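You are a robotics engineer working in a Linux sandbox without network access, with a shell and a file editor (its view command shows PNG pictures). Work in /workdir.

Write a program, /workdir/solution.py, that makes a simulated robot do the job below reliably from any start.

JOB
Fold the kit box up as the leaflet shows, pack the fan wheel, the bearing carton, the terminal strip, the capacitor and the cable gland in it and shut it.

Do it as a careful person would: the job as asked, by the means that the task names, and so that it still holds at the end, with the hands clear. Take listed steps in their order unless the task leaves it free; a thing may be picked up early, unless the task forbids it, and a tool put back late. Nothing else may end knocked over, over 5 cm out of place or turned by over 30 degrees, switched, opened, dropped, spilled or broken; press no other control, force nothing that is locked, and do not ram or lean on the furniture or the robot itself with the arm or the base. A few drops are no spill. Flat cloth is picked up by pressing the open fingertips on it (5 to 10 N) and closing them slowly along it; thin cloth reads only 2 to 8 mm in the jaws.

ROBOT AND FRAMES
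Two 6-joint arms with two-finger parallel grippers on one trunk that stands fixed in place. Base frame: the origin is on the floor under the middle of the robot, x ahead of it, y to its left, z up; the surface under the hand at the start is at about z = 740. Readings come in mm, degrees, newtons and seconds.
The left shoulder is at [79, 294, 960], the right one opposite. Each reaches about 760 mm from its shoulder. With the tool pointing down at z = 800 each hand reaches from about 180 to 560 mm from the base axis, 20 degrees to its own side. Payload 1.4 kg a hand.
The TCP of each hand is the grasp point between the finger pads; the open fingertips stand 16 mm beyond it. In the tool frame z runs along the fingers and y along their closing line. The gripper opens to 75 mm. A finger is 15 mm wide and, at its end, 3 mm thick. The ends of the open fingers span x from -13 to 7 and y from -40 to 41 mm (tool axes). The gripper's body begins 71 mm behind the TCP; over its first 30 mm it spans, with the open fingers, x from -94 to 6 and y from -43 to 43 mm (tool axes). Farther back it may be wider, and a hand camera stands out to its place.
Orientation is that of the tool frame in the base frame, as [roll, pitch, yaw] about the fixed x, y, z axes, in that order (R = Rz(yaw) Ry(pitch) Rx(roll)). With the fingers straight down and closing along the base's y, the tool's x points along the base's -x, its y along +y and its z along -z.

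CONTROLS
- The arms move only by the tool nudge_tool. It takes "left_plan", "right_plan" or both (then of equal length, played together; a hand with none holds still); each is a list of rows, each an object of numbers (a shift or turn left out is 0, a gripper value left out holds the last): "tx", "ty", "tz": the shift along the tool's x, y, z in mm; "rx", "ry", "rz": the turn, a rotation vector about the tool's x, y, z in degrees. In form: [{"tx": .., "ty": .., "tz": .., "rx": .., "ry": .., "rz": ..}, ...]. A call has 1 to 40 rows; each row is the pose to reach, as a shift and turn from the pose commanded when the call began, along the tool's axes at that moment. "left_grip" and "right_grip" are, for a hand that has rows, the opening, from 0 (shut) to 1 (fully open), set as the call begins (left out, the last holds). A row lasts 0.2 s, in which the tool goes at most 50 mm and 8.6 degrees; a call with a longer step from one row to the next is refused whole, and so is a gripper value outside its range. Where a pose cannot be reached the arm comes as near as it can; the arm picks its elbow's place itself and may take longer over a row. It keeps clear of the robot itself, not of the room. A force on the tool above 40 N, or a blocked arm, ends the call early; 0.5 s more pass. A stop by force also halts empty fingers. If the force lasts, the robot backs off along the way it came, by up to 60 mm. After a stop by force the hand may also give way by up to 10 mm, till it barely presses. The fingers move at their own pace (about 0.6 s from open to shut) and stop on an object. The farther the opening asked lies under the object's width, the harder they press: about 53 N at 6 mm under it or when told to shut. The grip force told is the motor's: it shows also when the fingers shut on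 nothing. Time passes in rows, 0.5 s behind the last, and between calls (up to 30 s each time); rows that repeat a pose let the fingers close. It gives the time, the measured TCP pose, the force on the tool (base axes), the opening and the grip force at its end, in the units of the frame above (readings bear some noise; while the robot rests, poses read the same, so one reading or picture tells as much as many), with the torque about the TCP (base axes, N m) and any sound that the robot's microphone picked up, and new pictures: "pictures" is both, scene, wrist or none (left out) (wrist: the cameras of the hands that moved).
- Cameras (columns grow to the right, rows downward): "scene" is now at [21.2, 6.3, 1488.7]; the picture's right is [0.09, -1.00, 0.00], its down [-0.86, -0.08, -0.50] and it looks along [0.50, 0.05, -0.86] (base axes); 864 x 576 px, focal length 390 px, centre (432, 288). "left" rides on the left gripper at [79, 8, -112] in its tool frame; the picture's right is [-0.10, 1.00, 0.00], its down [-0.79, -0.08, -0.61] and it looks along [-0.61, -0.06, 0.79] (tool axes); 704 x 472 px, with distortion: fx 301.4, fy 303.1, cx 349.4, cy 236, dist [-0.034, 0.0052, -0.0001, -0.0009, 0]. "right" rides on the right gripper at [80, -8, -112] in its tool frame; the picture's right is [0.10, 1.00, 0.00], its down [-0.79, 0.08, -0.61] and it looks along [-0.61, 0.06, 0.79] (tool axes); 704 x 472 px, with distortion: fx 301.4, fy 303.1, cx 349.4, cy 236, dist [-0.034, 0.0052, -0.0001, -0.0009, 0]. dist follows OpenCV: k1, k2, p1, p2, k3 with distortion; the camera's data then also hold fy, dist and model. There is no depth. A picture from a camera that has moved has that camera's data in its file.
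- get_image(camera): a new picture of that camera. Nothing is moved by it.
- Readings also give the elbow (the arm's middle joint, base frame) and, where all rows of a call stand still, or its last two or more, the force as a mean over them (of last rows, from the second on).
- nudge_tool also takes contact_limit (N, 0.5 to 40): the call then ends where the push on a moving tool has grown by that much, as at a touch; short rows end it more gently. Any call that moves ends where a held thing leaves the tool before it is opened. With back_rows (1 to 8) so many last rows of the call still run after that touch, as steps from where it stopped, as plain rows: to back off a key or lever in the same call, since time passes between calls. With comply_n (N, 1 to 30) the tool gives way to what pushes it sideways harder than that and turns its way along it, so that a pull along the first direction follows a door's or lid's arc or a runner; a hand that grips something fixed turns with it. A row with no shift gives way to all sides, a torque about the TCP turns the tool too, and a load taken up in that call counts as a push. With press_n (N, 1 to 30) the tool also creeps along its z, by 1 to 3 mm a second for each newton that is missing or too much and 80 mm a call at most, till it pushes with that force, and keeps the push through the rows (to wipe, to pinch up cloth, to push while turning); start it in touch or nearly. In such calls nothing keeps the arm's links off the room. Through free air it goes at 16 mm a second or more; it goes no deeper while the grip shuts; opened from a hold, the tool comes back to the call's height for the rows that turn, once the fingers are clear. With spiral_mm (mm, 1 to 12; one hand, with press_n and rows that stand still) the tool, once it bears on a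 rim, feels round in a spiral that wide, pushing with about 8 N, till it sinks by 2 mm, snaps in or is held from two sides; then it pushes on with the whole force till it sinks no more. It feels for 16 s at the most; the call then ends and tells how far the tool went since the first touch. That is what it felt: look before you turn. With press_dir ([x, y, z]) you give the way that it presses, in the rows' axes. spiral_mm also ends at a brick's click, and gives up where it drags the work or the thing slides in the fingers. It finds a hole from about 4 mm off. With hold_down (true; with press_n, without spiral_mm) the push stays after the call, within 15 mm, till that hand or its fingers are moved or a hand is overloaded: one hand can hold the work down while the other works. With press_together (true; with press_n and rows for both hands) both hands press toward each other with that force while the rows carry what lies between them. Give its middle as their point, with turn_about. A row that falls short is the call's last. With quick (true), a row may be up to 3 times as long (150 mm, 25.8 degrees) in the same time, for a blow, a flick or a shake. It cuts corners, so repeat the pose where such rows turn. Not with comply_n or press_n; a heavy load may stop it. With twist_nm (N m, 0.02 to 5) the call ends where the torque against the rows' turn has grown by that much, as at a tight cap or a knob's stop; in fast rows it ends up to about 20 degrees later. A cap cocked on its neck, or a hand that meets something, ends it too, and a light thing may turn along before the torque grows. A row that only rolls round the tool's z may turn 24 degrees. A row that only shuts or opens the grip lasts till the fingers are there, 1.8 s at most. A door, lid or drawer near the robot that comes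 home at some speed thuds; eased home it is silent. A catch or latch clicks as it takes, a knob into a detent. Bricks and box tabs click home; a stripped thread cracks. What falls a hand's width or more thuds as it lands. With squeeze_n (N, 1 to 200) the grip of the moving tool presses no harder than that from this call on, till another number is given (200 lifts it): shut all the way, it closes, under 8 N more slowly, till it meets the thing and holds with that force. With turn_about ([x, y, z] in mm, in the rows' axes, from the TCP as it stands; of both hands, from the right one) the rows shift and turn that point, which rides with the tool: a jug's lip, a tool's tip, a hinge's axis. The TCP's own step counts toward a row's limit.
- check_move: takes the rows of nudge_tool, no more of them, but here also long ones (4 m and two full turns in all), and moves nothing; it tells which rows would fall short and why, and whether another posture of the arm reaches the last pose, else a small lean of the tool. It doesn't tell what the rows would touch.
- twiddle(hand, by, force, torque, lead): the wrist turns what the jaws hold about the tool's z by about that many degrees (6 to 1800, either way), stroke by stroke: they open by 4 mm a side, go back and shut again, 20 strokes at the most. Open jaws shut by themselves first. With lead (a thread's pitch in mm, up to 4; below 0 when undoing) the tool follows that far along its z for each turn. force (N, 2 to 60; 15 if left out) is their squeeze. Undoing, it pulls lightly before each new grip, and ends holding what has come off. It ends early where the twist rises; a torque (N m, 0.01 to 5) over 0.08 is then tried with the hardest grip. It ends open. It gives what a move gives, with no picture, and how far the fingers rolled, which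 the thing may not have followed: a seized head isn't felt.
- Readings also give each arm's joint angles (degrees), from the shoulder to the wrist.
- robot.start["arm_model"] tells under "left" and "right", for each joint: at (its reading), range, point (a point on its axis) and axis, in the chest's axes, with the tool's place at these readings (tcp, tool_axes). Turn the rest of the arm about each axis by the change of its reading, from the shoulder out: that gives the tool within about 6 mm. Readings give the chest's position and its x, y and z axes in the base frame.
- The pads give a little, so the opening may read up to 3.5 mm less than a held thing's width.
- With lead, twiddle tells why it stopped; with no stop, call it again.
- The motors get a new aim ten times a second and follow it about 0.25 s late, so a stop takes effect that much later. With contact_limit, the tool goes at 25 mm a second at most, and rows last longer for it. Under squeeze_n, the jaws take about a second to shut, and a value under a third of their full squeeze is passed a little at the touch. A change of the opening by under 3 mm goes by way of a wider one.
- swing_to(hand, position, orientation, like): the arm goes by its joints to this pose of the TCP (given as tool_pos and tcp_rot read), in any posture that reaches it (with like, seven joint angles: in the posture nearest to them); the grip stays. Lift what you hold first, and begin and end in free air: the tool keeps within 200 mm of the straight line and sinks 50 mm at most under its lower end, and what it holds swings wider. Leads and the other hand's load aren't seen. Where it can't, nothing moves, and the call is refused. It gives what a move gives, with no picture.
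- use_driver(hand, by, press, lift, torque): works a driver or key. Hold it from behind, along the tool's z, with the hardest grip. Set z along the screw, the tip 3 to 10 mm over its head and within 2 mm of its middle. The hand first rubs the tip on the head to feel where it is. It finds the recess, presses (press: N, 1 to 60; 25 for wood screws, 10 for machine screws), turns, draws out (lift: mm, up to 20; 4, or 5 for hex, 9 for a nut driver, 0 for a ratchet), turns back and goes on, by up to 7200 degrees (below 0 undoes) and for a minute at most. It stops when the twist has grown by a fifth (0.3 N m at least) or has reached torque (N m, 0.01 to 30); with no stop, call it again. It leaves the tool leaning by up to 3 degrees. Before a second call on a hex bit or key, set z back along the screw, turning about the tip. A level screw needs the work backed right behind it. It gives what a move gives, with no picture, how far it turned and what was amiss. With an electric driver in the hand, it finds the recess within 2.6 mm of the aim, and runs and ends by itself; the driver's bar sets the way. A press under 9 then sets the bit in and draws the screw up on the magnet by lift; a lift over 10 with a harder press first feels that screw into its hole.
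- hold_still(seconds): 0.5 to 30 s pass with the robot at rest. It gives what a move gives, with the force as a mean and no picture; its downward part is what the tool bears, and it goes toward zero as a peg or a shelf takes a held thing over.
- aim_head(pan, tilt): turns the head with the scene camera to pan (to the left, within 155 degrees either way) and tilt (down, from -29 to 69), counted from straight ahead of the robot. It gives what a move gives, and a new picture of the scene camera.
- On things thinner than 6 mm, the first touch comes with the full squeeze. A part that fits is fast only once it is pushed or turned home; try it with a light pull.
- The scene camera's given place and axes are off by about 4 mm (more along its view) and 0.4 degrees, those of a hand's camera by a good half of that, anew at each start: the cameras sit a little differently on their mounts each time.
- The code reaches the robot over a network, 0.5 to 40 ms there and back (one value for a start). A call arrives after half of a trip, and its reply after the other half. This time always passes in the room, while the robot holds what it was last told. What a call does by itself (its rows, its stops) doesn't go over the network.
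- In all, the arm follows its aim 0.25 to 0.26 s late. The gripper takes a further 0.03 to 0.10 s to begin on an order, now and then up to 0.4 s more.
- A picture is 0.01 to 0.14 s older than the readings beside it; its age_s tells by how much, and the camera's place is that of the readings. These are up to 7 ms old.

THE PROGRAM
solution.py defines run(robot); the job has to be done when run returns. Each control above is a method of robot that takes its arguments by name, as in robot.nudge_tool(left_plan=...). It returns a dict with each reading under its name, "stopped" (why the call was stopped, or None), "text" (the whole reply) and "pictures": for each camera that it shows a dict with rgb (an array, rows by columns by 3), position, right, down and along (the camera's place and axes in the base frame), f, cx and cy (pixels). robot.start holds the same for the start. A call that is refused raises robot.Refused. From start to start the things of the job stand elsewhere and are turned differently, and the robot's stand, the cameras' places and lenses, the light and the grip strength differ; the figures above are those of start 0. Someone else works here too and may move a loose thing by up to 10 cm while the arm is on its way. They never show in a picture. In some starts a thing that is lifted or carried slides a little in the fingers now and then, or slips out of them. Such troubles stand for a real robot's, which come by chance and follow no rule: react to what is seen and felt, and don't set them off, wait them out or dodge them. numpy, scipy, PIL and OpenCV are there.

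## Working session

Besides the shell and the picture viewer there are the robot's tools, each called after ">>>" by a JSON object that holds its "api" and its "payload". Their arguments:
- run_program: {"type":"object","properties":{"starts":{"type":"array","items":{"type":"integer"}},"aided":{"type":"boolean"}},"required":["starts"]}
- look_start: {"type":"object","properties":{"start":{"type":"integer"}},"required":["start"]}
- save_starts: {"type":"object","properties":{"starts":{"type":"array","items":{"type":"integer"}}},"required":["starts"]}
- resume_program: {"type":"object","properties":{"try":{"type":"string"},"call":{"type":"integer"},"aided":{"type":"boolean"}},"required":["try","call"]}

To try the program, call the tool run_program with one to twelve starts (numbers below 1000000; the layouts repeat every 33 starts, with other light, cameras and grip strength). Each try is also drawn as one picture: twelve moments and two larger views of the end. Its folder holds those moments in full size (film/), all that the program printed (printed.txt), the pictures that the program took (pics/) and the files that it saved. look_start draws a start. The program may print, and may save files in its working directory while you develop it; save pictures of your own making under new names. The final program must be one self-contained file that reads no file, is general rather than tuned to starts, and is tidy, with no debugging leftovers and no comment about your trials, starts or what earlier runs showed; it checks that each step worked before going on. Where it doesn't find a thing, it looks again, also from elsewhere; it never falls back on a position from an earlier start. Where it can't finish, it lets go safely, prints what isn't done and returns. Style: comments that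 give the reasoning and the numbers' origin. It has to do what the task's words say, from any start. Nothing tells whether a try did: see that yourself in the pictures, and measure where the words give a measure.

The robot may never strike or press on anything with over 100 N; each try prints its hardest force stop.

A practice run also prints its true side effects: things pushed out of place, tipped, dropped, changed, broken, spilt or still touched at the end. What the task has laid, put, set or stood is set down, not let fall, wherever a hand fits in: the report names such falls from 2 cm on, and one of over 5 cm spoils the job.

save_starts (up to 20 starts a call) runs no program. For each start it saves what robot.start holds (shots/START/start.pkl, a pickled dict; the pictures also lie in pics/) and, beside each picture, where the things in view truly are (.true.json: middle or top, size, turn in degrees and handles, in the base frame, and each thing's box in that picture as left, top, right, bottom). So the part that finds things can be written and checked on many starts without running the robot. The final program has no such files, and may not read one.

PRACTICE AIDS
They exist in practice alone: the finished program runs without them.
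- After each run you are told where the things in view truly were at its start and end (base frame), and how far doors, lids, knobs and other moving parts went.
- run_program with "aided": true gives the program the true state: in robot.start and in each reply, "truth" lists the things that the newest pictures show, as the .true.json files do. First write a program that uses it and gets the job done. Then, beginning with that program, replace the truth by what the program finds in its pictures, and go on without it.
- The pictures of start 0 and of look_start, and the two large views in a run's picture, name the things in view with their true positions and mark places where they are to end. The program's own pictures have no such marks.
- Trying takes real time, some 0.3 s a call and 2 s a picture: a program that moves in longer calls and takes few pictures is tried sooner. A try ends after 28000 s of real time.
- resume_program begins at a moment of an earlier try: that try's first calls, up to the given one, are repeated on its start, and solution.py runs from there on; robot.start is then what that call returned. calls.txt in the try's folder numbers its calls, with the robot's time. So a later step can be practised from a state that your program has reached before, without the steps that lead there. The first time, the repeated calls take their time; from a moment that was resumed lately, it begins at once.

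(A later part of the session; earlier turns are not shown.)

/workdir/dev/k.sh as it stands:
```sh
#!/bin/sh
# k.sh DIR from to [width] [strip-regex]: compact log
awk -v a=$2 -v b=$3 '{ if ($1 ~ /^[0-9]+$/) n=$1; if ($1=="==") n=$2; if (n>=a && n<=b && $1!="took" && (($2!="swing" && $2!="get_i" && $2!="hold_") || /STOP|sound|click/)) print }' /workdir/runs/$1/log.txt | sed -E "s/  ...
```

>>> {"api": "run_program", "payload": {"starts": [55,56,62,52,53,54,57,58,59,60,61,63], "aided": true}}

```text
start 55: the program ran to its end; ended at 436 s after 238 calls; force stops 0; side effects: none; picture: runs/104_start55/film.png
truly, at the start (base frame, mm): kit box middle [357.0, -150.0, 741.0], turned -100.0 degrees; fan wheel middle [432.0, -461.0, 749.0], turned -139.0 degrees; kit box inside top [359.0, -150.0, 743.0], turned -100.0 degrees; bearing carton middle [468.0, 291.0, 748.0], turned -92.0 degrees; terminal strip middle [496.0, 214.0, 751.0], turned -76.0 degrees; capacitor middle [239.0, 185.0, 749.0], turned -16.0 degrees; cable gland middle [335.0, -437.0, 751.0], turned -87.0 degrees; kit box right side middle [333.0, -282.0, 741.0], turned to 0.0 degrees (shut 90.0, open 0.0); kit box front wall middle [269.0, -134.0, 741.0], turned to -0.0 degrees (shut 90.0, open 0.0); kit box right front ear middle [243.0, -266.0, 741.0], turned to -0.0 degrees (shut 90.0, open 0.0); kit box back wall middle [445.0, -166.0, 741.0], turned to -0.0 degrees (shut 90.0, open 0.0); kit box right back ear middle [421.0, -298.0, 741.0], turned to 0.0 degrees (shut 90.0, open 0.0); kit box wall top middle [244.0, -130.0, 741.0], turned to -0.0 degrees (shut 90.0, open 0.0); kit box inner wall middle [219.0, -125.0, 741.0], turned to -0.0 degrees (shut 90.0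, open 0.0); kit box lid middle [528.0, -181.0, 741.0], turned to -0.0 degrees (shut 90.0, open 0.0); kit box right lid wing middle [508.0, -303.0, 741.0], turned to 0.0 degrees (shut 90.0, open 0.0)
truly, at the end (base frame, mm): kit box middle [296.0, -52.0, 742.0], turned -76.0 degrees; fan wheel middle [432.0, -461.0, 749.0], turned -139.0 degrees; kit box inside top [298.0, -51.0, 743.0], turned -76.0 degrees; bearing carton middle [468.0, 291.0, 748.0], turned -92.0 degrees; terminal strip middle [496.0, 214.0, 751.0], turned -76.0 degrees; capacitor middle [313.0, 241.0, 749.0], turned -12.0 degrees; cable gland middle [335.0, -437.0, 751.0], turned -87.0 degrees; kit box right front ear middle [235.0, -188.0, 764.0], turned to -7.6 degrees (shut 90.0, open 0.0); kit box right side middle [323.0, -162.0, 764.0], turned to 84.2 degrees (shut 90.0, open 0.0); kit box right back ear middle [410.0, -144.0, 763.0], turned to -7.6 degrees (shut 90.0, open 0.0)
truly, parts that move: kit box right side turns from 90 (shut) to 0 (open) degrees: 0 at the start, 0 to 143.3 on the way, 84.2 at the end; kit box front wall turns from 90 (shut) to 0 (open) degrees: -0 at the start, -0 to 0.2 on the way, 0.1 at the end; kit box right front ear turns from 90 (shut) to 0 (open) degrees: -0 at the start, -20.3 to 0.3 on the way, -7.6 at the end; kit box back wall turns from 90 (shut) to 0 (open) degrees: -0 at the start, -0 to 0.2 on the way, -0 at the end; kit box right back ear turns from 90 (shut) to 0 (open) degrees: 0 at the start, -20.3 to 0.4 on the way, -7.6 at the end; kit box wall top turns from 90 (shut) to 0 (open) degrees: -0 at the start, -0.2 to -0 on the way, -0.2 at the end; kit box inner wall turns from 90 (shut) to 0 (open) degrees: -0 at the start, -0 to 0.4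 on the way, 0.4 at the end; kit box lid turns from 90 (shut) to 0 (open) degrees: -0 at the start, -0.1 to -0 on the way, 0 at the end
FAILED fold in the right ears @187 call 238 Trouble('moving the box did not work')
end (302,-49,14) ls=82 lfe=80 lbe=93 rs=86 rfe=-7 rbe=-11

start 56: the program ran to its end; ended at 997 s after 589 calls; force stops 0; side effects: none; picture: runs/104_start56/film.png
truly, at the start (base frame, mm): kit box middle [440.0, -118.0, 741.0], turned -111.0 degrees; fan wheel middle [702.0, -385.0, 749.0], turned -123.0 degrees; kit box inside top [441.0, -118.0, 743.0], turned -111.0 degrees; bearing carton middle [393.0, 163.0, 748.0], turned 145.0 degrees; terminal strip middle [484.0, 90.0, 751.0], turned 81.0 degrees; capacitor middle [533.0, 191.0, 749.0], turned 174.0 degrees; cable gland middle [404.0, -322.0, 751.0], turned 166.0 degrees; kit box right side middle [391.0, -243.0, 741.0], turned to 0.0 degrees (shut 90.0, open 0.0); kit box right back ear middle [474.0, -275.0, 741.0], turned to 0.0 degrees (shut 90.0, open 0.0); kit box right front ear middle [305.0, -209.0, 741.0], turned to -0.0 degrees (shut 90.0, open 0.0); kit box right lid wing middle [559.0, -297.0, 741.0], turned to 0.0 degrees (shut 90.0, open 0.0)
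truly, at the end (base frame, mm): kit box middle [381.0, -35.0, 741.0], turned 180.0 degrees; fan wheel middle [317.0, -34.0, 752.0], turned -135.0 degrees; kit box inside top [381.0, -36.0, 743.0], turned 180.0 degrees; bearing carton middle [375.0, -17.0, 751.0], turned -90.0 degrees; terminal strip middle [438.0, -11.0, 754.0], turned -1.0 degrees; capacitor middle [432.0, -61.0, 752.0], turned 0.0 degrees; cable gland middle [370.0, -68.0, 754.0], turned -45.0 degrees; kit box lid flap middle [380.0, -131.0, 909.0], turned to 60.1 degrees (shut 90.0, open 0.0); kit box lid middle [380.0, -138.0, 837.0], turned to 33.4 degrees (shut 90.0, open 0.0); kit box right lid wing middle [270.0, -121.0, 842.0], turned to 81.1 degrees (shut 90.0, open 0.0); kit box left lid wing middle [488.0, -123.0, 842.0], turned to 86.3 degrees (shut 90.0, open 0.0); kit box back wall middle [380.0, -116.0, 759.0], turned to 49.5 degrees (shut 90.0, open 0.0); kit box right back ear middle [295.0, -98.0, 763.0], turned to 88.3 degrees (shut 90.0, open 0.0)
truly, parts that move: kit box right side turns from 90 (shut) to 0 (open) degrees: 0 at the start, 0 to 147.1 on the way, 91.4 at the end; kit box right back ear turns from 90 (shut) to 0 (open) degrees: 0 at the start, -29.8 to 151.2 on the way, 88.3 at the end; kit box right front ear turns from 90 (shut) to 0 (open) degrees: -0 at the start, -29.9 to 146.4 on the way, 89.6 at the end; kit box right lid wing turns from 90 (shut) to 0 (open) degrees: 0 at the start, 0 to 145.1 on the way, 81.1 at the end; kit box left front ear turns from 90 (shut) to 0 (open) degrees: -0 at the start, -24.1 to 143.7 on the way, 89.6 at the end; kit box left side turns from 90 (shut) to 0 (open) degrees: 0 at the start, 0 to 144.7 on the way, 88.7 at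 the end; kit box inner wall turns from 90 (shut) to 0 (open) degrees: -0 at the start, -0 to 111.5 on the way, 98.3 at the end; kit box wall top turns from 90 (shut) to 0 (open) degrees: -0 at the start, -0 to 98.1 on the way, 80.7 at the end
packing the bearing carton: stopped in row 16 (left hand): the held thing left the tool; the commanded pose is now the measured one; looking again
packing the cable gland: stopped in row 26 (right hand): the held thing left the tool; the commanded pose is now the measured one; looking again
packing the cable gland: the cable gland is not in the fingers; looking again
shutting the lid: the lid does not come down; looking again
shutting the lid: the lid does not come down; looking again
shutting the lid: the lid does not come down; looking again
shutting the lid: the lid does not come down; looking again
shutting the lid: the lid does not come down; looking again
FAILED shut the lid @489 call 589 Trouble('shutting the lid did not work')
end (379,-35,-91) fw=90 wt=80 iw=99 bw=49 l=34 f=57 ls=89 lfe=90 lbe=86 lw=92 rs=89 rfe=90 rbe=87 rw=80

start 62: the program ran to its end; ended at 849 s after 482 calls; force stops 0; side effects: none; picture: runs/104_start62/film.png
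truly, at the start (base frame, mm): kit box middle [472.0, 4.0, 741.0], turned -67.0 degrees; fan wheel middle [605.0, -213.0, 749.0], turned -41.0 degrees; kit box inside top [473.0, 5.0, 743.0], turned -67.0 degrees; bearing carton middle [563.0, 271.0, 748.0], turned -74.0 degrees; terminal strip middle [450.0, 233.0, 751.0], turned 74.0 degrees; capacitor middle [635.0, 277.0, 749.0], turned -20.0 degrees; cable gland middle [582.0, -288.0, 751.0], turned -49.0 degrees; kit box right front ear middle [439.0, -155.0, 741.0], turned to -0.0 degrees (shut 90.0, open 0.0)
truly, at the end (base frame, mm): kit box middle [372.0, 7.0, 741.0], turned 178.0 degrees; fan wheel middle [309.0, 7.0, 752.0], turned -28.0 degrees; kit box inside top [372.0, 6.0, 743.0], turned 178.0 degrees; bearing carton middle [366.0, 22.0, 751.0], turned -1.0 degrees; capacitor middle [417.0, -23.0, 752.0], turned 179.0 degrees
truly, parts that move: kit box right front ear turns from 90 (shut) to 0 (open) degrees: -0 at the start, -30.5 to 143.1 on the way, 89.6 at the end; kit box left side turns from 90 (shut) to 0 (open) degrees: 0 at the start, 0 to 147.1 on the way, 89.8 at the end; kit box left back ear turns from 90 (shut) to 0 (open) degrees: 0 at the start, -30 to 153.4 on the way, 89.3 at the end; kit box left front ear turns from 90 (shut) to 0 (open) degrees: -0 at the start, -30 to 144.1 on the way, 89.6 at the end; kit box front wall turns from 90 (shut) to 0 (open) degrees: -0 at the start, -0.1 to 92 on the way, 89.4 at the end; kit box wall top turns from 90 (shut) to 0 (open) degrees: -0 at the start, -0 to 97.7 on the way, 85.1 at the end; kit box left lid wing turns from 90 (shut) to 0 (open) degrees: 0 at the start, 0 to 144.7 on the way, 87.6 at the end; kit box inner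 wall turns from 90 (shut) to 0 (open) degrees: -0 at the start, -0 to 110 on the way, 94.9 at the end
setting the capacitor aside: stopped in row 8 (left hand): the held thing left the tool; the commanded pose is now the measured one; looking again
end (379,5,-92) fw=90 wt=80 iw=99 bw=84 l=99 f=84 ls=89 lfe=90 lbe=95 lw=88 rs=89 rfe=90 rbe=97 rw=88

start 52: the program ran to its end; ended at 811 s after 456 calls; force stops 0; side effects: none; picture: runs/104_start52/film.png
truly, at the start (base frame, mm): kit box middle [356.0, -145.0, 741.0], turned -101.0 degrees; fan wheel middle [456.0, -429.0, 749.0], turned 72.0 degrees; kit box inside top [357.0, -145.0, 743.0], turned -101.0 degrees; bearing carton middle [261.0, 206.0, 748.0], turned -124.0 degrees; terminal strip middle [418.0, 331.0, 751.0], turned -12.0 degrees; capacitor middle [350.0, 150.0, 749.0], turned 36.0 degrees; cable gland middle [542.0, -374.0, 751.0], turned -135.0 degrees; kit box left front ear middle [292.0, 4.0, 741.0], turned to -0.0 degrees (shut 90.0, open 0.0); kit box right side middle [329.0, -277.0, 741.0], turned to 0.0 degrees (shut 90.0, open 0.0); kit box right front ear middle [239.0, -258.0, 741.0], turned to -0.0 degrees (shut 90.0, open 0.0); kit box front wall middle [268.0, -127.0, 741.0], turned to -0.0 degrees (shut 90.0, open 0.0); kit box right back ear middle [416.0, -294.0, 741.0], turned to 0.0 degrees (shut 90.0, open 0.0); kit box back wall middle [443.0, -163.0, 741.0], turned to -0.0 degrees (shut 90.0, open 0.0); kit box left side middle [382.0, -14.0, 741.0], turned to 0.0 degrees (shut 90.0, open 0.0); kit box wall top middle [243.0, -122.0, 741.0], turned to -0.0 degrees (shut 90.0, open 0.0); kit box inner wall middle [218.0, -117.0, 741.0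], turned to -0.0 degrees (shut 90.0, open 0.0)
truly, at the end (base frame, mm): kit box middle [376.0, -6.0, 741.0], turned 179.0 degrees; kit box inside top [376.0, -8.0, 743.0], turned 179.0 degrees; bearing carton middle [375.0, 11.0, 751.0], turned -3.0 degrees; capacitor middle [424.0, -35.0, 752.0], turned -180.0 degrees
truly, parts that move: kit box left front ear turns from 90 (shut) to 0 (open) degrees: -0 at the start, -26.8 to 144.4 on the way, 89.6 at the end; kit box right side turns from 90 (shut) to 0 (open) degrees: 0 at the start, 0 to 147 on the way, 89.6 at the end; kit box right front ear turns from 90 (shut) to 0 (open) degrees: -0 at the start, -29.5 to 143.5 on the way, 89.6 at the end; kit box front wall turns from 90 (shut) to 0 (open) degrees: -0 at the start, -0.1 to 91.5 on the way, 89.4 at the end; kit box right back ear turns from 90 (shut) to 0 (open) degrees: 0 at the start, -29.4 to 151.5 on the way, 89.5 at the end; kit box back wall turns from 90 (shut) to 0 (open) degrees: -0 at the start, -0.7 to 90.6 on the way, 88.3 at the end; kit box left side turns from 90 (shut) to 0 (open) degrees: 0 at the start, -0.1 to 145.7 on the way, 89.7 at the end; kit box wall top turns from 90 (shut) to 0 (open) degrees: -0 at the start, -0 to 97.8 on the way, 80.8 at the end
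packing the capacitor: the capacitor is not in the fingers; looking again
end (373,-7,-91) fw=90 wt=80 iw=99 bw=85 l=103 f=84 ls=89 lfe=90 lbe=80 lw=88 rs=89 rfe=90 rbe=80 rw=88

start 53: the program ran to its end; ended at 880 s after 489 calls; force stops 0; side effects: none; picture: runs/104_start53/film.png
truly, at the start (base frame, mm): kit box middle [376.0, -138.0, 741.0], turned 83.0 degrees; fan wheel middle [538.0, -432.0, 749.0], turned -179.0 degrees; kit box inside top [375.0, -138.0, 743.0], turned 83.0 degrees; bearing carton middle [505.0, 50.0, 748.0], turned 66.0 degrees; terminal strip middle [451.0, 313.0, 751.0], turned -83.0 degrees; capacitor middle [426.0, 201.0, 749.0], turned -159.0 degrees; cable gland middle [258.0, -371.0, 751.0], turned 99.0 degrees; kit box left side middle [360.0, -271.0, 741.0], turned to 0.0 degrees (shut 90.0, open 0.0); kit box left back ear middle [272.0, -260.0, 741.0], turned to 0.0 degrees (shut 90.0, open 0.0); kit box left front ear middle [451.0, -282.0, 741.0], turned to -0.0 degrees (shut 90.0, open 0.0); kit box back wall middle [288.0, -127.0, 741.0], turned to -0.0 degrees (shut 90.0, open 0.0); kit box front wall middle [465.0, -149.0, 741.0], turned to -0.0 degrees (shut 90.0, open 0.0); kit box left lid wing middle [186.0, -239.0, 741.0], turned to 0.0 degrees (shut 90.0, open 0.0); kit box wall top middle [491.0, -152.0, 741.0], turned to 0.0 degrees (shut 90.0, open 0.0); kit box lid middle [204.0, -117.0, 741.0], turned to -0.0 degrees (shut 90.0, open 0.0); kit box inner wall middle [516.0, -155.0, 741.0], turned to 0.0 degrees (shut 90.0, open 0.0)
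truly, at the end (base frame, mm): kit box middle [363.0, -1.0, 741.0], turned 179.0 degrees; kit box inside top [363.0, -3.0, 743.0], turned 179.0 degrees; bearing carton middle [358.0, 16.0, 751.0], turned -1.0 degrees; cable gland middle [355.0, -35.0, 754.0], turned 164.0 degrees
truly, parts that move: kit box left side turns from 90 (shut) to 0 (open) degrees: 0 at the start, 0 to 146.5 on the way, 89.7 at the end; kit box left back ear turns from 90 (shut) to 0 (open) degrees: 0 at the start, -27.9 to 153.6 on the way, 91.7 at the end; kit box left front ear turns from 90 (shut) to 0 (open) degrees: -0 at the start, -27.9 to 144.4 on the way, 89.6 at the end; kit box back wall turns from 90 (shut) to 0 (open) degrees: -0 at the start, -0.6 to 90.6 on the way, 88.6 at the end; kit box front wall turns from 90 (shut) to 0 (open) degrees: -0 at the start, -0.2 to 92.3 on the way, 89.4 at the end; kit box left lid wing turns from 90 (shut) to 0 (open) degrees: 0 at the start, 0 to 144.7 on the way, 87.6 at the end; kit box wall top turns from 90 (shut) to 0 (open) degrees: 0 at the start, -0.2 to 97.5 on the way, 80.6 at the end; kit box lid turns from 90 (shut) to 0 (open) degrees: -0 at the start, -0.2 to 94.4 on the way, 94.4 at the end
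moving the box: left hand out of reach, approached as far as the arm can; looking again
end (366,-8,-91) fw=90 wt=80 iw=99 bw=86 l=98 f=84 ls=89 lfe=90 lbe=80 lw=88 rs=89 rfe=90 rbe=89 rw=88

start 54: the program ran to its end; ended at 814 s after 457 calls; force stops 0; side effects: none; picture: runs/104_start54/film.png
truly, at the start (base frame, mm): kit box middle [324.0, -2.0, 741.0], turned -81.0 degrees; fan wheel middle [307.0, -311.0, 749.0], turned 71.0 degrees; kit box inside top [326.0, -2.0, 743.0], turned -81.0 degrees; bearing carton middle [261.0, 240.0, 748.0], turned -170.0 degrees; terminal strip middle [446.0, 263.0, 751.0], turned -51.0 degrees; capacitor middle [332.0, 380.0, 749.0], turned -91.0 degrees; cable gland middle [476.0, -187.0, 751.0], turned -19.0 degrees; kit box right front ear middle [254.0, -149.0, 741.0], turned to -0.0 degrees (shut 90.0, open 0.0); kit box front wall middle [236.0, -16.0, 741.0], turned to -0.0 degrees (shut 90.0, open 0.0); kit box left side middle [304.0, 130.0, 741.0], turned to 0.0 degrees (shut 90.0, open 0.0); kit box wall top middle [211.0, -20.0, 741.0], turned to -0.0 degrees (shut 90.0, open 0.0); kit box right side middle [345.0, -135.0, 741.0], turned to 0.0 degrees (shut 90.0, open 0.0); kit box left back ear middle [391.0, 144.0, 741.0], turned to 0.0 degrees (shut 90.0, open 0.0); kit box inner wall middle [186.0, -24.0, 741.0], turned to -0.0 degrees (shut 90.0, open 0.0); kit box left front ear middle [213.0, 116.0, 741.0], turned to -0.0 degrees (shut 90.0, open 0.0); kit box left lid wing middle [479.0, 147.0, 741.0], turned to 0.0 degrees (shut 90.0, open 0.0)
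truly, at the end (base frame, mm): kit box middle [381.0, 7.0, 741.0], turned -179.0 degrees; kit box inside top [381.0, 5.0, 743.0], turned -179.0 degrees; bearing carton middle [374.0, 22.0, 751.0], turned 91.0 degrees; terminal strip middle [437.0, 27.0, 754.0], turned -180.0 degrees; cable gland middle [371.0, -29.0, 754.0], turned -22.0 degrees
truly, parts that move: kit box right front ear turns from 90 (shut) to 0 (open) degrees: -0 at the start, -27.4 to 145.8 on the way, 89.6 at the end; kit box front wall turns from 90 (shut) to 0 (open) degrees: -0 at the start, -0.1 to 91.4 on the way, 89.4 at the end; kit box left side turns from 90 (shut) to 0 (open) degrees: 0 at the start, 0 to 146.7 on the way, 89 at the end; kit box wall top turns from 90 (shut) to 0 (open) degrees: -0 at the start, -0 to 97.9 on the way, 80.9 at the end; kit box right side turns from 90 (shut) to 0 (open) degrees: 0 at the start, 0 to 145.9 on the way, 89.5 at the end; kit box left back ear turns from 90 (shut) to 0 (open) degrees: 0 at the start, -28 to 151.3 on the way, 89.3 at the end; kit box inner wall turns from 90 (shut) to 0 (open) degrees: -0 at the start, -0 to 110.8 on the way, 98 at the end; kit box left front ear turns from 90 (shut) to 0 (open) degrees: -0 at the start, -28 to 146.2 on the way, 89.6 at the end
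end (374,3,-89) fw=90 wt=80 iw=99 bw=84 l=103 f=84 ls=89 lfe=90 lbe=79 lw=88 rs=89 rfe=90 rbe=92 rw=88

start 57: the program ran to its end; ended at 822 s after 458 calls; force stops 0; side effects: none; picture: runs/104_start57/film.png
truly, at the start (base frame, mm): kit box middle [432.0, -49.0, 741.0], turned -102.0 degrees; fan wheel middle [413.0, -278.0, 749.0], turned 116.0 degrees; kit box inside top [434.0, -49.0, 743.0], turned -102.0 degrees; bearing carton middle [393.0, 166.0, 748.0], turned -161.0 degrees; terminal strip middle [513.0, 188.0, 751.0], turned -127.0 degrees; capacitor middle [420.0, 260.0, 749.0], turned -102.0 degrees; cable gland middle [552.0, -279.0, 751.0], turned 13.0 degrees; kit box right front ear middle [314.0, -161.0, 741.0], turned to -0.0 degrees (shut 90.0, open 0.0); kit box right side middle [404.0, -180.0, 741.0], turned to 0.0 degrees (shut 90.0, open 0.0); kit box right back ear middle [490.0, -199.0, 741.0], turned to 0.0 degrees (shut 90.0, open 0.0); kit box front wall middle [345.0, -30.0, 741.0], turned to -0.0 degrees (shut 90.0, open 0.0); kit box wall top middle [319.0, -25.0, 741.0], turned to -0.0 degrees (shut 90.0, open 0.0); kit box inner wall middle [295.0, -19.0, 741.0], turned to -0.0 degrees (shut 90.0, open 0.0); kit box back wall middle [519.0, -68.0, 741.0], turned to -0.0 degrees (shut 90.0, open 0.0); kit box right lid wing middle [578.0, -207.0, 741.0], turned to 0.0 degrees (shut 90.0, open 0.0); kit box lid middle [601.0, -85.0, 741.0], turned to -0.0 degrees (shut 90.0, open 0.0)
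truly, at the end (base frame, mm): kit box middle [373.0, 4.0, 741.0], turned -179.0 degrees; fan wheel middle [310.0, 1.0, 752.0], turned 109.0 degrees; kit box inside top [373.0, 2.0, 743.0], turned -179.0 degrees; bearing carton middle [369.0, 17.0, 751.0], turned 2.0 degrees; terminal strip middle [429.0, 24.0, 754.0], turned 0.0 degrees; capacitor middle [421.0, -27.0, 752.0], turned 0.0 degrees; cable gland middle [361.0, -35.0, 754.0], turned -74.0 degrees
truly, parts that move: kit box right front ear turns from 90 (shut) to 0 (open) degrees: -0 at the start, -30.1 to 144.4 on the way, 89.6 at the end; kit box right side turns from 90 (shut) to 0 (open) degrees: 0 at the start, 0 to 147.1 on the way, 89.5 at the end; kit box right back ear turns from 90 (shut) to 0 (open) degrees: 0 at the start, -30 to 153.4 on the way, 89.4 at the end; kit box front wall turns from 90 (shut) to 0 (open) degrees: -0 at the start, -0.1 to 91.5 on the way, 89.4 at the end; kit box wall top turns from 90 (shut) to 0 (open) degrees: -0 at the start, -0 to 97.6 on the way, 82.3 at the end; kit box inner wall turns from 90 (shut) to 0 (open) degrees: -0 at the start, -0 to 111.4 on the way, 97.1 at the end; kit box back wall turns from 90 (shut) to 0 (open) degrees: -0 at the start, -0.7 to 90.6 on the way, 87.4 at the end; kit box right lid wing turns from 90 (shut) to 0 (open) degrees: 0 at the start, -0.1 to 146.3 on the way, 87.6 at the end
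setting the bearing carton aside: the bearing carton is not in the fingers; looking again
end (372,8,-89) fw=90 wt=80 iw=99 bw=84 l=96 f=83 ls=89 lfe=90 lbe=97 lw=88 rs=89 rfe=90 rbe=94 rw=88

start 58: the program ran to its end; ended at 806 s after 451 calls; force stops 0; side effects: none; picture: runs/104_start58/film.png
truly, at the start (base frame, mm): kit box middle [362.0, -146.0, 741.0], turned -108.0 degrees; fan wheel middle [384.0, -498.0, 749.0], turned -6.0 degrees; kit box inside top [364.0, -146.0, 743.0], turned -108.0 degrees; bearing carton middle [383.0, 243.0, 748.0], turned -66.0 degrees; terminal strip middle [423.0, 46.0, 751.0], turned -92.0 degrees; capacitor middle [278.0, 97.0, 749.0], turned -98.0 degrees; cable gland middle [290.0, -385.0, 751.0], turned -75.0 degrees; kit box left front ear middle [316.0, 10.0, 741.0], turned to -0.0 degrees (shut 90.0, open 0.0); kit box inner wall middle [228.0, -103.0, 741.0], turned to -0.0 degrees (shut 90.0, open 0.0); kit box wall top middle [252.0, -111.0, 741.0], turned to -0.0 degrees (shut 90.0, open 0.0); kit box front wall middle [277.0, -119.0, 741.0], turned to -0.0 degrees (shut 90.0, open 0.0); kit box left side middle [403.0, -18.0, 741.0], turned to 0.0 degrees (shut 90.0, open 0.0); kit box right side middle [321.0, -274.0, 741.0], turned to 0.0 degrees (shut 90.0, open 0.0); kit box right front ear middle [234.0, -245.0, 741.0], turned to -0.0 degrees (shut 90.0, open 0.0); kit box right back ear middle [405.0, -301.0, 741.0], turned to 0.0 degrees (shut 90.0, open 0.0); kit box left back ear middle [487.0, -46.0, 741.0], turned to 0.0 degrees (shut 90.0, open 0.0)
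truly, at the end (base frame, mm): kit box middle [363.0, 4.0, 741.0], turned 177.0 degrees; fan wheel middle [301.0, 8.0, 752.0], turned 22.0 degrees; kit box inside top [363.0, 3.0, 743.0], turned 177.0 degrees; cable gland middle [354.0, -28.0, 754.0], turned -46.0 degrees
truly, parts that move: kit box left front ear turns from 90 (shut) to 0 (open) degrees: -0 at the start, -27.9 to 145.2 on the way, 89.6 at the end; kit box inner wall turns from 90 (shut) to 0 (open) degrees: -0 at the start, -0 to 110.4 on the way, 96.2 at the end; kit box wall top turns from 90 (shut) to 0 (open) degrees: -0 at the start, -0 to 97.8 on the way, 82.9 at the end; kit box front wall turns from 90 (shut) to 0 (open) degrees: -0 at the start, -0.1 to 91.9 on the way, 89.4 at the end; kit box left side turns from 90 (shut) to 0 (open) degrees: 0 at the start, 0 to 146.5 on the way, 89 at the end; kit box right side turns from 90 (shut) to 0 (open) degrees: 0 at the start, 0 to 147 on the way, 89.8 at the end; kit box right front ear turns from 90 (shut) to 0 (open) degrees: -0 at the start, -28.8 to 144.1 on the way, 89.6 at the end; kit box right back ear turns from 90 (shut) to 0 (open) degrees: 0 at the start, -28.8 to 153.8 on the way, 89.3 at the end
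end (371,5,-93) fw=90 wt=80 iw=99 bw=84 l=102 f=84 ls=89 lfe=90 lbe=81 lw=88 rs=89 rfe=90 rbe=93 rw=88

start 59: the program ran to its end; ended at 877 s after 491 calls; force stops 0; side effects: none; picture: runs/104_start59/film.png
truly, at the start (base frame, mm): kit box middle [466.0, -18.0, 741.0], turned -74.0 degrees; fan wheel middle [532.0, -219.0, 749.0], turned 82.0 degrees; kit box inside top [467.0, -18.0, 743.0], turned -74.0 degrees; bearing carton middle [300.0, 209.0, 748.0], turned -75.0 degrees; terminal strip middle [469.0, 200.0, 751.0], turned 104.0 degrees; capacitor middle [538.0, 335.0, 749.0], turned -156.0 degrees; cable gland middle [645.0, -217.0, 751.0], turned 67.0 degrees; kit box right front ear middle [413.0, -172.0, 741.0], turned to -0.0 degrees (shut 90.0, open 0.0)
truly, at the end (base frame, mm): kit box middle [371.0, 10.0, 741.0], turned -179.0 degrees; fan wheel middle [310.0, 7.0, 752.0], turned 104.0 degrees; kit box inside top [371.0, 8.0, 743.0], turned -179.0 degrees; terminal strip middle [426.0, 34.0, 754.0], turned 1.0 degrees; cable gland middle [362.0, -26.0, 754.0], turned 82.0 degrees
truly, parts that move: kit box right front ear turns from 90 (shut) to 0 (open) degrees: -0 at the start, -30.5 to 144 on the way, 89.6 at the end; kit box left front ear turns from 90 (shut) to 0 (open) degrees: -0 at the start, -22 to 144.2 on the way, 89.6 at the end; kit box left side turns from 90 (shut) to 0 (open) degrees: 0 at the start, -0.1 to 144 on the way, 89.8 at the end; kit box left back ear turns from 90 (shut) to 0 (open) degrees: 0 at the start, -21.9 to 154.4 on the way, 89.4 at the end; kit box front wall turns from 90 (shut) to 0 (open) degrees: -0 at the start, -0.1 to 91.3 on the way, 89.5 at the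 end; kit box wall top turns from 90 (shut) to 0 (open) degrees: -0 at the start, -0 to 97.5 on the way, 83.3 at the end; kit box inner wall turns from 90 (shut) to 0 (open) degrees: -0 at the start, -0 to 111.3 on the way, 97.1 at the end; kit box left lid wing turns from 90 (shut) to 0 (open) degrees: 0 at the start, 0 to 144.6 on the way, 87.6 at the end
end (371,9,-89) fw=90 wt=80 iw=99 bw=84 l=89 f=84 ls=89 lfe=90 lbe=80 lw=88 rs=89 rfe=90 rbe=80 rw=88

start 60: the program ran to its end; ended at 820 s after 461 calls; force stops 0; side effects: none; picture: runs/104_start60/film.png
truly, at the start (base frame, mm): kit box middle [392.0, -26.0, 741.0], turned -115.0 degrees; fan wheel middle [271.0, -344.0, 749.0], turned 172.0 degrees; kit box inside top [393.0, -27.0, 743.0], turned -115.0 degrees; bearing carton middle [297.0, 205.0, 748.0], turned 85.0 degrees; terminal strip middle [352.0, 290.0, 751.0], turned 153.0 degrees; capacitor middle [514.0, 213.0, 749.0], turned -144.0 degrees; cable gland middle [403.0, -315.0, 751.0], turned 123.0 degrees; kit box left front ear middle [366.0, 134.0, 741.0], turned to -0.0 degrees (shut 90.0, open 0.0); kit box left side middle [449.0, 95.0, 741.0], turned to 0.0 degrees (shut 90.0, open 0.0); kit box right front ear middle [252.0, -108.0, 741.0], turned to -0.0 degrees (shut 90.0, open 0.0); kit box wall top middle [288.0, 23.0, 741.0], turned to -0.0 degrees (shut 90.0, open 0.0); kit box inner wall middle [265.0, 34.0, 741.0], turned to -0.0 degrees (shut 90.0, open 0.0); kit box front wall middle [311.0, 12.0, 741.0], turned to -0.0 degrees (shut 90.0, open 0.0); kit box right side middle [334.0, -148.0, 741.0], turned to 0.0 degrees (shut 90.0, open 0.0); kit box left back ear middle [529.0, 57.0,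 741.0], turned to 0.0 degrees (shut 90.0, open 0.0); kit box right back ear middle [415.0, -185.0, 741.0], turned to 0.0 degrees (shut 90.0, open 0.0)
truly, at the end (base frame, mm): kit box middle [373.0, -6.0, 741.0], turned -179.0 degrees; fan wheel middle [307.0, -6.0, 752.0], turned -126.0 degrees; kit box inside top [373.0, -7.0, 743.0], turned -179.0 degrees; bearing carton middle [369.0, 12.0, 751.0], turned -91.0 degrees; terminal strip middle [426.0, 16.0, 754.0], turned 0.0 degrees; capacitor middle [425.0, -32.0, 752.0], turned 0.0 degrees; cable gland middle [362.0, -43.0, 754.0], turned 117.0 degrees
truly, parts that move: kit box left front ear turns from 90 (shut) to 0 (open) degrees: -0 at the start, -27.9 to 142.6 on the way, 89.6 at the end; kit box left side turns from 90 (shut) to 0 (open) degrees: 0 at the start, 0 to 146.5 on the way, 89.7 at the end; kit box right front ear turns from 90 (shut) to 0 (open) degrees: -0 at the start, -27.9 to 145.3 on the way, 89.6 at the end; kit box wall top turns from 90 (shut) to 0 (open) degrees: -0 at the start, -0 to 97.3 on the way, 81.2 at the end; kit box inner wall turns from 90 (shut) to 0 (open) degrees: -0 at the start, -0 to 110.8 on the way, 97.7 at the end; kit box front wall turns from 90 (shut) to 0 (open) degrees: -0 at the start, -0.1 to 91.5 on the way, 89.4 at the end; kit box right side turns from 90 (shut) to 0 (open) degrees: 0 at the start, 0 to 146.4 on the way, 89.7 at the end; kit box left back ear turns from 90 (shut) to 0 (open) degrees: 0 at the start, -27.9 to 152.1 on the way, 89.4 at the end
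setting the bearing carton aside: stopped in row 8 (left hand): the held thing left the tool; the commanded pose is now the measured one; looking again
end (373,-8,-89) fw=90 wt=80 iw=99 bw=85 l=89 f=79 ls=89 lfe=90 lbe=92 lw=88 rs=89 rfe=90 rbe=93 rw=88

start 61: the program ran to its end; ended at 811 s after 460 calls; force stops 1, the hardest at 40 N; side effects: none; picture: runs/104_start61/film.png
truly, at the start (base frame, mm): kit box middle [442.0, 11.0, 741.0], turned -45.0 degrees; fan wheel middle [422.0, -229.0, 749.0], turned -82.0 degrees; kit box inside top [443.0, 12.0, 743.0], turned -45.0 degrees; bearing carton middle [539.0, 335.0, 748.0], turned 174.0 degrees; terminal strip middle [453.0, 417.0, 751.0], turned -113.0 degrees; capacitor middle [372.0, 269.0, 749.0], turned -15.0 degrees; cable gland middle [285.0, -214.0, 751.0], turned 85.0 degrees; kit box inner wall middle [342.0, -88.0, 741.0], turned to -0.0 degrees (shut 90.0, open 0.0); kit box left front ear middle [282.0, 41.0, 741.0], turned to -0.0 degrees (shut 90.0, open 0.0); kit box wall top middle [360.0, -70.0, 741.0], turned to -0.0 degrees (shut 90.0, open 0.0); kit box front wall middle [378.0, -52.0, 741.0], turned to -0.0 degrees (shut 90.0, open 0.0); kit box left side middle [347.0, 106.0, 741.0], turned to 0.0 degrees (shut 90.0, open 0.0); kit box left back ear middle [410.0, 168.0, 741.0], turned to 0.0 degrees (shut 90.0, open 0.0); kit box right front ear middle [471.0, -149.0, 741.0], turned to -0.0 degrees (shut 90.0, open 0.0); kit box left lid wing middle [479.0, 223.0, 741.0], turned to 0.0 degrees (shut 90.0, open 0.0); kit box back wall middle [505.0, 74.0, 741.0], turned to -0.0 degrees (shut 90.0, open 0.0)
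truly, at the end (base frame, mm): kit box middle [370.0, 8.0, 741.0], turned 180.0 degrees; kit box inside top [370.0, 6.0, 743.0], turned 180.0 degrees; bearing carton middle [364.0, 21.0, 751.0], turned -90.0 degrees; terminal strip middle [426.0, 27.0, 754.0], turned -1.0 degrees; capacitor middle [416.0, -23.0, 752.0], turned -180.0 degrees
truly, parts that move: kit box inner wall turns from 90 (shut) to 0 (open) degrees: -0 at the start, -0 to 109.8 on the way, 93.4 at the end; kit box left front ear turns from 90 (shut) to 0 (open) degrees: -0 at the start, -32.9 to 143.5 on the way, 89.6 at the end; kit box wall top turns from 90 (shut) to 0 (open) degrees: -0 at the start, -0 to 97.9 on the way, 85.7 at the end; kit box front wall turns from 90 (shut) to 0 (open) degrees: -0 at the start, -0.1 to 92.2 on the way, 89.4 at the end; kit box left side turns from 90 (shut) to 0 (open) degrees: 0 at the start, 0 to 147.8 on the way, 89.8 at the end; kit box left back ear turns from 90 (shut) to 0 (open) degrees: 0 at the start, -32.9 to 160.1 on the way, 89.4 at the end; kit box right front ear turns from 90 (shut) to 0 (open) degrees: -0 at the start, -27.6 to 142.4 on the way, 89.6 at the end; kit box left lid wing turns from 90 (shut) to 0 (open) degrees: 0 at the start, 0 to 144.8 on the way, 87.6 at the end
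rolling the front wall: stopped in row 1 (left hand): the force on the tool passed its limit at 40 N (the readings are from after the stop); the commanded pose is now the measured one; looking again
end (371,3,-91) fw=90 wt=80 iw=99 bw=84 l=102 f=84 ls=89 lfe=90 lbe=80 lw=88 rs=89 rfe=90 rbe=79 rw=88

start 63: the program ran to its end; ended at 830 s after 469 calls; force stops 0; side effects: none; picture: runs/104_start63/film.png
truly, at the start (base frame, mm): kit box middle [371.0, -79.0, 741.0], turned -110.0 degrees; fan wheel middle [304.0, -433.0, 749.0], turned -48.0 degrees; kit box inside top [372.0, -79.0, 743.0], turned -110.0 degrees; bearing carton middle [260.0, 172.0, 748.0], turned -159.0 degrees; terminal strip middle [465.0, 122.0, 751.0], turned 121.0 degrees; capacitor middle [388.0, 302.0, 749.0], turned -40.0 degrees; cable gland middle [403.0, -380.0, 751.0], turned -74.0 degrees; kit box left front ear middle [330.0, 78.0, 741.0], turned to -0.0 degrees (shut 90.0, open 0.0); kit box right side middle [325.0, -205.0, 741.0], turned to 0.0 degrees (shut 90.0, open 0.0); kit box right back ear middle [409.0, -235.0, 741.0], turned to 0.0 degrees (shut 90.0, open 0.0); kit box left side middle [416.0, 47.0, 741.0], turned to 0.0 degrees (shut 90.0, open 0.0); kit box right front ear middle [239.0, -174.0, 741.0], turned to -0.0 degrees (shut 90.0, open 0.0); kit box front wall middle [287.0, -49.0, 741.0], turned to -0.0 degrees (shut 90.0, open 0.0); kit box wall top middle [262.0, -40.0, 741.0], turned to -0.0 degrees (shut 90.0, open 0.0); kit box inner wall middle [239.0, -31.0, 741.0], turned to -0.0 degrees (shut 90.0, open 0.0); kit box right lid wing middle [495.0, -255.0, 741.0], turned to 0.0 degrees (shut 90.0, open 0.0)
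truly, at the end (base frame, mm): kit box middle [377.0, -9.0, 741.0], turned 179.0 degrees; kit box inside top [377.0, -11.0, 743.0], turned 179.0 degrees; bearing carton middle [373.0, 7.0, 751.0], turned 90.0 degrees; terminal strip middle [431.0, 14.0, 754.0], turned -2.0 degrees
truly, parts that move: kit box left front ear turns from 90 (shut) to 0 (open) degrees: -0 at the start, -27.8 to 145.7 on the way, 89.6 at the end; kit box right side turns from 90 (shut) to 0 (open) degrees: 0 at the start, 0 to 142.1 on the way, 89.6 at the end; kit box right back ear turns from 90 (shut) to 0 (open) degrees: 0 at the start, -16.7 to 154.9 on the way, 89.8 at the end; kit box left side turns from 90 (shut) to 0 (open) degrees: 0 at the start, 0 to 146.1 on the way, 89.7 at the end; kit box right front ear turns from 90 (shut) to 0 (open) degrees: -0 at the start, -16.7 to 145.2 on the way, 89.6 at the end; kit box front wall turns from 90 (shut) to 0 (open) degrees: -0 at the start, -0.1 to 92.7 on the way, 89.4 at the end; kit box wall top turns from 90 (shut) to 0 (open) degrees: -0 at the start, -0 to 98.1 on the way, 80.6 at the end; kit box inner wall turns from 90 (shut) to 0 (open) degrees: -0 at the start, -0 to 110.7 on the way, 98.3 at the end
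setting the bearing carton aside: stopped in row 10 (left hand): the held thing left the tool; the commanded pose is now the measured one; looking again
end (371,-8,-91) fw=90 wt=80 iw=99 bw=85 l=99 f=84 ls=89 lfe=90 lbe=81 lw=88 rs=89 rfe=90 rbe=93 rw=88
```

```bash
cd /workdir; sh dev/k.sh 104_start55 118 215 230 | grep -vE "fold_ear:|fold_side|start_side" | head -60
```

```text
  OBS (323,-61,-2)-12-16-7-8 ag0.90  ERR x+5 y+3 h-0
== 126 fold in the left ears
128 slide_box:1254 |l aim[-45 15 12] got[-42.5 13.7 15 ] F[-1 1 0] jaw0.2
130 slide_box:1254 |r aim[165 -45 12] got[165.2 -41.7 15.1] F[0 0 -1] jaw0.1
131 slide_box:1255 |l aim[-45 15 3] got[-45.9 18.5 4 ] F[-1 0 -10] jaw0.2 |r aim[165 -45 3] got[158.6 -44.4 0.3] F[2 -1 -9] jaw0.1
132 slide_box:1256 |l aim[-51 92 3] got[-50.9 92.4 3.4] F[4 5 -11] jaw0.2 |r aim[120 -43 3] got[110.7 -38.2 0 ] rot[1 2 1] F[-5 1 -9] jaw0.1
133 slide_box:1262 |l aim[-51 92 85] got[-52.1 91.9 83.8] F[0 0 0] jaw0.2 |r aim[111 -38 85] got[110.7 -41.3 81.6] F[1 0 0] jaw0.1
  OBS (300,-30,-13)-11-14-7-9 ag0.92  ERR x+5 y+3 h+0
138 slide_box:1254 |l aim[-39 15 12] got[-36.5 14.9 13.6] F[0 0 -1] jaw0.2
140 slide_box:1254 |r aim[165 -45 12] got[165.8 -41.9 14.7] F[0 0 -1] jaw0.1
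141 slide_box:1255 |l aim[-39 15 3] got[-41.1 19.3 4 ] F[0 1 -11] jaw0.2 |r aim[165 -45 3] got[158.4 -45.4 0.8] F[0 -1 -11] jaw0.1
142 slide_box:1256 |l aim[-33 53 3] got[-33.8 57.9 3.3] F[1 4 -10] jaw0.2 |r aim[157 -42 3] got[151.1 -36.1 1.7] F[-1 5 -9] jaw0.1
143 slide_box:1262 |l aim[-34 58 85] got[-35.7 57.2 82.5] F[0 -1 0] jaw0.2 |r aim[151 -36 85] got[150.6 -37.9 82.9] F[0 0 0] jaw0.1
  OBS (301,-17,-16)-11-15-7-9 ag0.92  ERR x+6 y+3 h+0
148 slide_box:1254 |l aim[-40 15 12] got[-39.2 14.6 13.2] F[1 0 -1] jaw0.2
150 slide_box:1254 |r aim[165 -45 12] got[165.5 -42.3 16.6] F[0 0 -1] jaw0.1
151 slide_box:1255 |l aim[-40 15 3] got[-42.9 19.2 4 ] F[2 0 -12] jaw0.2 |r aim[165 -45 3] got[158.3 -46.7 1 ] rot[0 2 0] F[0 1 -9] jaw0.1
152 slide_box:1256 |l aim[-34 38 3] got[-32.2 40.3 3.6] F[1 4 -8] jaw0.2 |r aim[163 -47 3] got[168.7 -47.6 2.3] F[1 0 -5] jaw0.1
153 slide_box:1262 |l aim[-32 40 85] got[-34.9 38.9 82 ] F[0 0 0] jaw0.2 |r aim[169 -48 85] got[165.9 -48.7 81.5] F[0 0 1] jaw0.1
  OBS (305,-13,-17)-11-15 rs=84-7-9 ag0.91  ERR x+6 y+3 h+0
158 hold_down:1221 |r aim[0 -66 12] got[1.5 -64.2 15 ] F[0 0 -1] jaw40.0
159 hold_down:1222 |r aim[0 -66 3] got[-8.6 -73.6 1.5] rot[-2 2 0] F[2 0 -20] jaw40.1
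170 fold_ears:1371 |r aim[0 -66 3] got[1.3 -64.8 6.6] F[1 0 -1] jaw40.2
171 fold_ears:1371 |r aim[0 -66 95] got[0.2 -68.4 92 ] F[1 0 1] jaw40.2
  OBS (306,-14,-16) ls=84-6-9 ag0.93  ERR x+6 y+3 h-0 lfe-4
176 hold_down:1221 |r aim[0 -66 12] got[1.4 -65.3 15.6] F[-1 0 -1] jaw40.2
177 hold_down:1222 |r aim[0 -66 3] got[-7.3 -72.9 2.1] rot[-2 1 0] F[1 0 -19] jaw39.8
183 fold_ears:1371 |r aim[0 -66 3] got[0.1 -66.8 6.1] F[1 0 0] jaw40.0
184 fold_ears:1371 |r aim[0 -66 95] got[-1.1 -68.3 93.4] F[0 -1 2] jaw40.0
  OBS (306,-12,-16) ls=84 rs=84-7-9 ag0.93  ERR x+5 y+4 h-0
== 187 fold in the right ears
189 slide_box:1254 |l aim[-40 15 12] got[-38.4 14 14.3] F[-1 0 -1] jaw0.2
191 slide_box:1254 |r aim[165 -45 12] got[164.8 -41.9 14.7] F[0 1 0] jaw0.1
192 slide_box:1255 |l aim[-40 15 3] got[-42.8 18.3 3.9] F[0 -1 -11] jaw0.2 |r aim[165 -45 3] got[158.4 -46.1 0.8] F[1 -1 -10] jaw0.1
193 slide_box:1256 |l aim[-15 -69 3] got[-14.7 -53.5 4.6] rot[3 0 1] F[2 -7 -12] jaw0.2 |r aim[175 27 3] got[168.6 24.7 2.2] F[-3 3 -7] jaw0.1
194 slide_box:1260 |l aim[-15 -69 3] got[-10.2 -94.7 6.7] rot[-5 -2 -2] F[0 -1 -5] jaw0.2 |r aim[175 27 3] got[168.7 26.8 2.1] F[0 4 -8] jaw0.1
195 slide_box:1262 |l aim[-10 -95 85] got[-10.6 -94.1 81.1] F[-1 0 0] jaw0.2 |r aim[169 27 85] got[169.7 23.1 81.8] F[0 -1 0] jaw0.1
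  OBS (319,-25,-4) ls=83-8-9 ag0.95  ERR x+5 y+3 h+0
200 slide_box:1254 |r aim[-40 -15 12] got[-37 -13.2 15.4] F[-1 -1 -1] jaw0.1
202 slide_box:1254 |l aim[165 45 12] got[163.8 42.1 15.9] F[-1 0 0] jaw0.2
203 slide_box:1255 |l aim[165 45 3] got[158.4 45.4 1 ] F[1 0 -10] jaw0.2 |r aim[-40 -15 3] got[-43.6 -19.1 3.5] F[-1 0 -12] jaw0.1
204 slide_box:1256 |l aim[120 74 3] got[112.8 73.2 0.6] F[-3 3 -10] jaw0.2 |r aim[-30 -78 3] got[-35 -79.8 2.9] F[1 -5 -8] jaw0.1
205 slide_box:1262 |l aim[113 73 85] got[111.1 74.7 81.3] F[0 0 1] jaw0.2 |r aim[-35 -80 85] got[-37 -81 83.1] F[-1 0 1] jaw0.1
  OBS (304,-39,9) ls=83-7-8 ag0.95  ERR x+5 y+3 h-0
210 slide_box:1254 |r aim[-43 -15 12] got[-41.1 -14 14 ] F[1 0 0] jaw0.1
212 slide_box:1254 |l aim[165 45 12] got[163.2 41.8 13.8] F[0 0 -1] jaw0.2
213 slide_box:1255 |l aim[165 45 3] got[159.2 46.2 1.1] F[3 0 -10] jaw0.2 |r aim[-43 -15 3] got[-47.1 -18.7 3.5] F[0 0 -10] jaw0.1
214 slide_box:1256 |l aim[153 53 3] got[145.5 50.9 0.8] F[-4 4 -10] jaw0.2 |r aim[-32 -58 3] got[-42 -57.5 3 ] rot[0 2 0] F[1 -5 -10] jaw0.1
215 slide_box:1262 |l aim[145 51 85] got[145.9 53.2 80.7] F[0 1 0] jaw0.2 |r aim[-42 -58 85] got[-43.4 -58.1 82.6] F[0 0 2] jaw0.1
```

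```bash
cd /workdir; sh dev/k.sh 104_start56 465 530 230 | grep -E "==|OBS|lower_lid|together" | head -30; echo; sh dev/k.sh 104_start62 440 460 230 | grep -E "==|OBS|lower_lid|together" | head -9
```

```text
  OBS (365,13,1) fw=90 wt=80 iw=99 bw=26 l=39 f=55 lw=89 rw=88 ag0.85  ERR x-3 y-2 h-0
== 469 check the packing
== 472 turn the lid to the right hand
  OBS (374,-18,-89) fw=90 wt=80 iw=99 bw=33 l=27 f=57 lw=92 rw=82 ag0.95  ERR x-2 y-0 h+0 lw+6
  OBS (374,-18,-89) fw=90 wt=80 iw=99 bw=33 l=27 f=57 lw=92 rw=82 ag0.94  ERR x-2 y-0 h+0 rw-4 lw+6
== 489 shut the lid
491 lower_lid:1601 |l aim[-69 0 28] got[-69.2 -0.3 30.3] F[0 1 -1] jaw0.2
493 lower_lid:1604 |r aim[169 0 64] got[169.3 -0.6 64.8] F[-1 1 -1] jaw59.8
494 together:1588 |l aim[-69 0 28] got[-64.5 -0.2 31.6] F[5 0 0] jaw0.2 |r aim[59 0 64] got[61 -0.7 67.3] rot[-1 2 0] F[-6 0 0] jaw59.9
495 together:1588 |l aim[-69 0 28] got[-71.4 1.5 30.8] F[6 0 -3] jaw0.2 |r aim[44 0 53] got[49.5 2.1 66.8] rot[0 3 -1] F[-11 0 -11] jaw59.5
  OBS (377,-28,-88) fw=90 wt=80 iw=99 bw=46 l=34 f=57 lw=95 rw=84 ag0.85  ERR x-2 y-0 h-0 lw+9
507 lower_lid:1601 |l aim[-69 0 28] got[-70 -0.4 30.5] F[1 1 0] jaw0.0
509 lower_lid:1604 |r aim[169 0 64] got[170 -0 65] F[-1 0 0] jaw59.7
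510 together:1588 |l aim[-69 0 28] got[-64.3 -0.2 32.5] F[7 0 0] jaw0.0 |r aim[59 0 64] got[60.3 -1.2 66.4] F[-8 0 0] jaw60.2
511 together:1588 |l aim[-69 0 28] got[-71.6 1.9 31.4] F[4 1 0] jaw0.0 |r aim[44 0 53] got[50.2 1.5 66.1] rot[-1 3 0] F[-8 0 -10] jaw59.4
  OBS (379,-38,-88) fw=90 wt=80 iw=99 bw=47 l=34 f=57 lw=92 rw=83 ag0.85  ERR x-2 y+0 h-1 lw+5
523 lower_lid:1601 |l aim[-69 0 28] got[-71.1 -0.7 29.8] F[1 1 0] jaw0.0
525 lower_lid:1604 |r aim[169 0 64] got[170.9 0.5 65.3] F[-1 1 -1] jaw59.4
526 together:1588 |l aim[-69 0 28] got[-63.7 0.6 32.1] F[8 0 -1] jaw0.0 |r aim[59 0 64] got[61.2 -0.3 66.3] F[-9 -1 0] jaw59.7
527 together:1588 |l aim[-69 0 28] got[-72.2 2.6 31.3] F[4 1 -3] jaw0.0 |r aim[44 0 53] got[48.9 2.4 66.3] rot[0 2 -1] F[-10 2 -9] jaw59.6

  OBS (381,-19,-89) fw=90 wt=80 iw=99 bw=33 l=32 f=61 lw=93 rw=80 ag0.86  ERR x+7 y-3 h-0 rw-6 lw+8
  OBS (381,-18,-89) fw=90 wt=80 iw=99 bw=33 l=32 f=60 lw=93 rw=80 ag0.87  ERR x+7 y-2 h-0 rw-6 lw+8
== 450 shut the lid
452 lower_lid:1601 |l aim[-69 0 28] got[-69.7 -0.8 29.7] F[1 1 0] jaw0.0
454 lower_lid:1604 |r aim[169 0 63] got[170 0.3 64.3] F[0 0 0] jaw59.7
455 together:1588 |l aim[-69 0 28] got[-64.3 0.1 32 ] F[6 0 -1] jaw0.0 |r aim[59 0 64] got[60.3 -1.9 67.2] F[-7 0 0] jaw60.1
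456 together:1588 |l aim[-69 0 28] got[-66.2 0.5 31.4] F[2 1 0] jaw0.0 |r aim[44 0 53] got[44.1 -0.5 51.3] F[-3 1 -3] jaw60.1
457 together:1588 |l aim[-102 0 120] got[-103.5 -2 116.1] F[2 1 0] jaw0.0 |r aim[46 0 54] got[47.1 0.5 51.8] F[0 1 -2] jaw59.8
458 together:1588 |l aim[-56 0 89] got[-55.2 -1.4 87.2] F[1 1 -1] jaw56.5 |r aim[46 0 54] got[45.3 -1 54.1] F[0 0 1] jaw59.7
```

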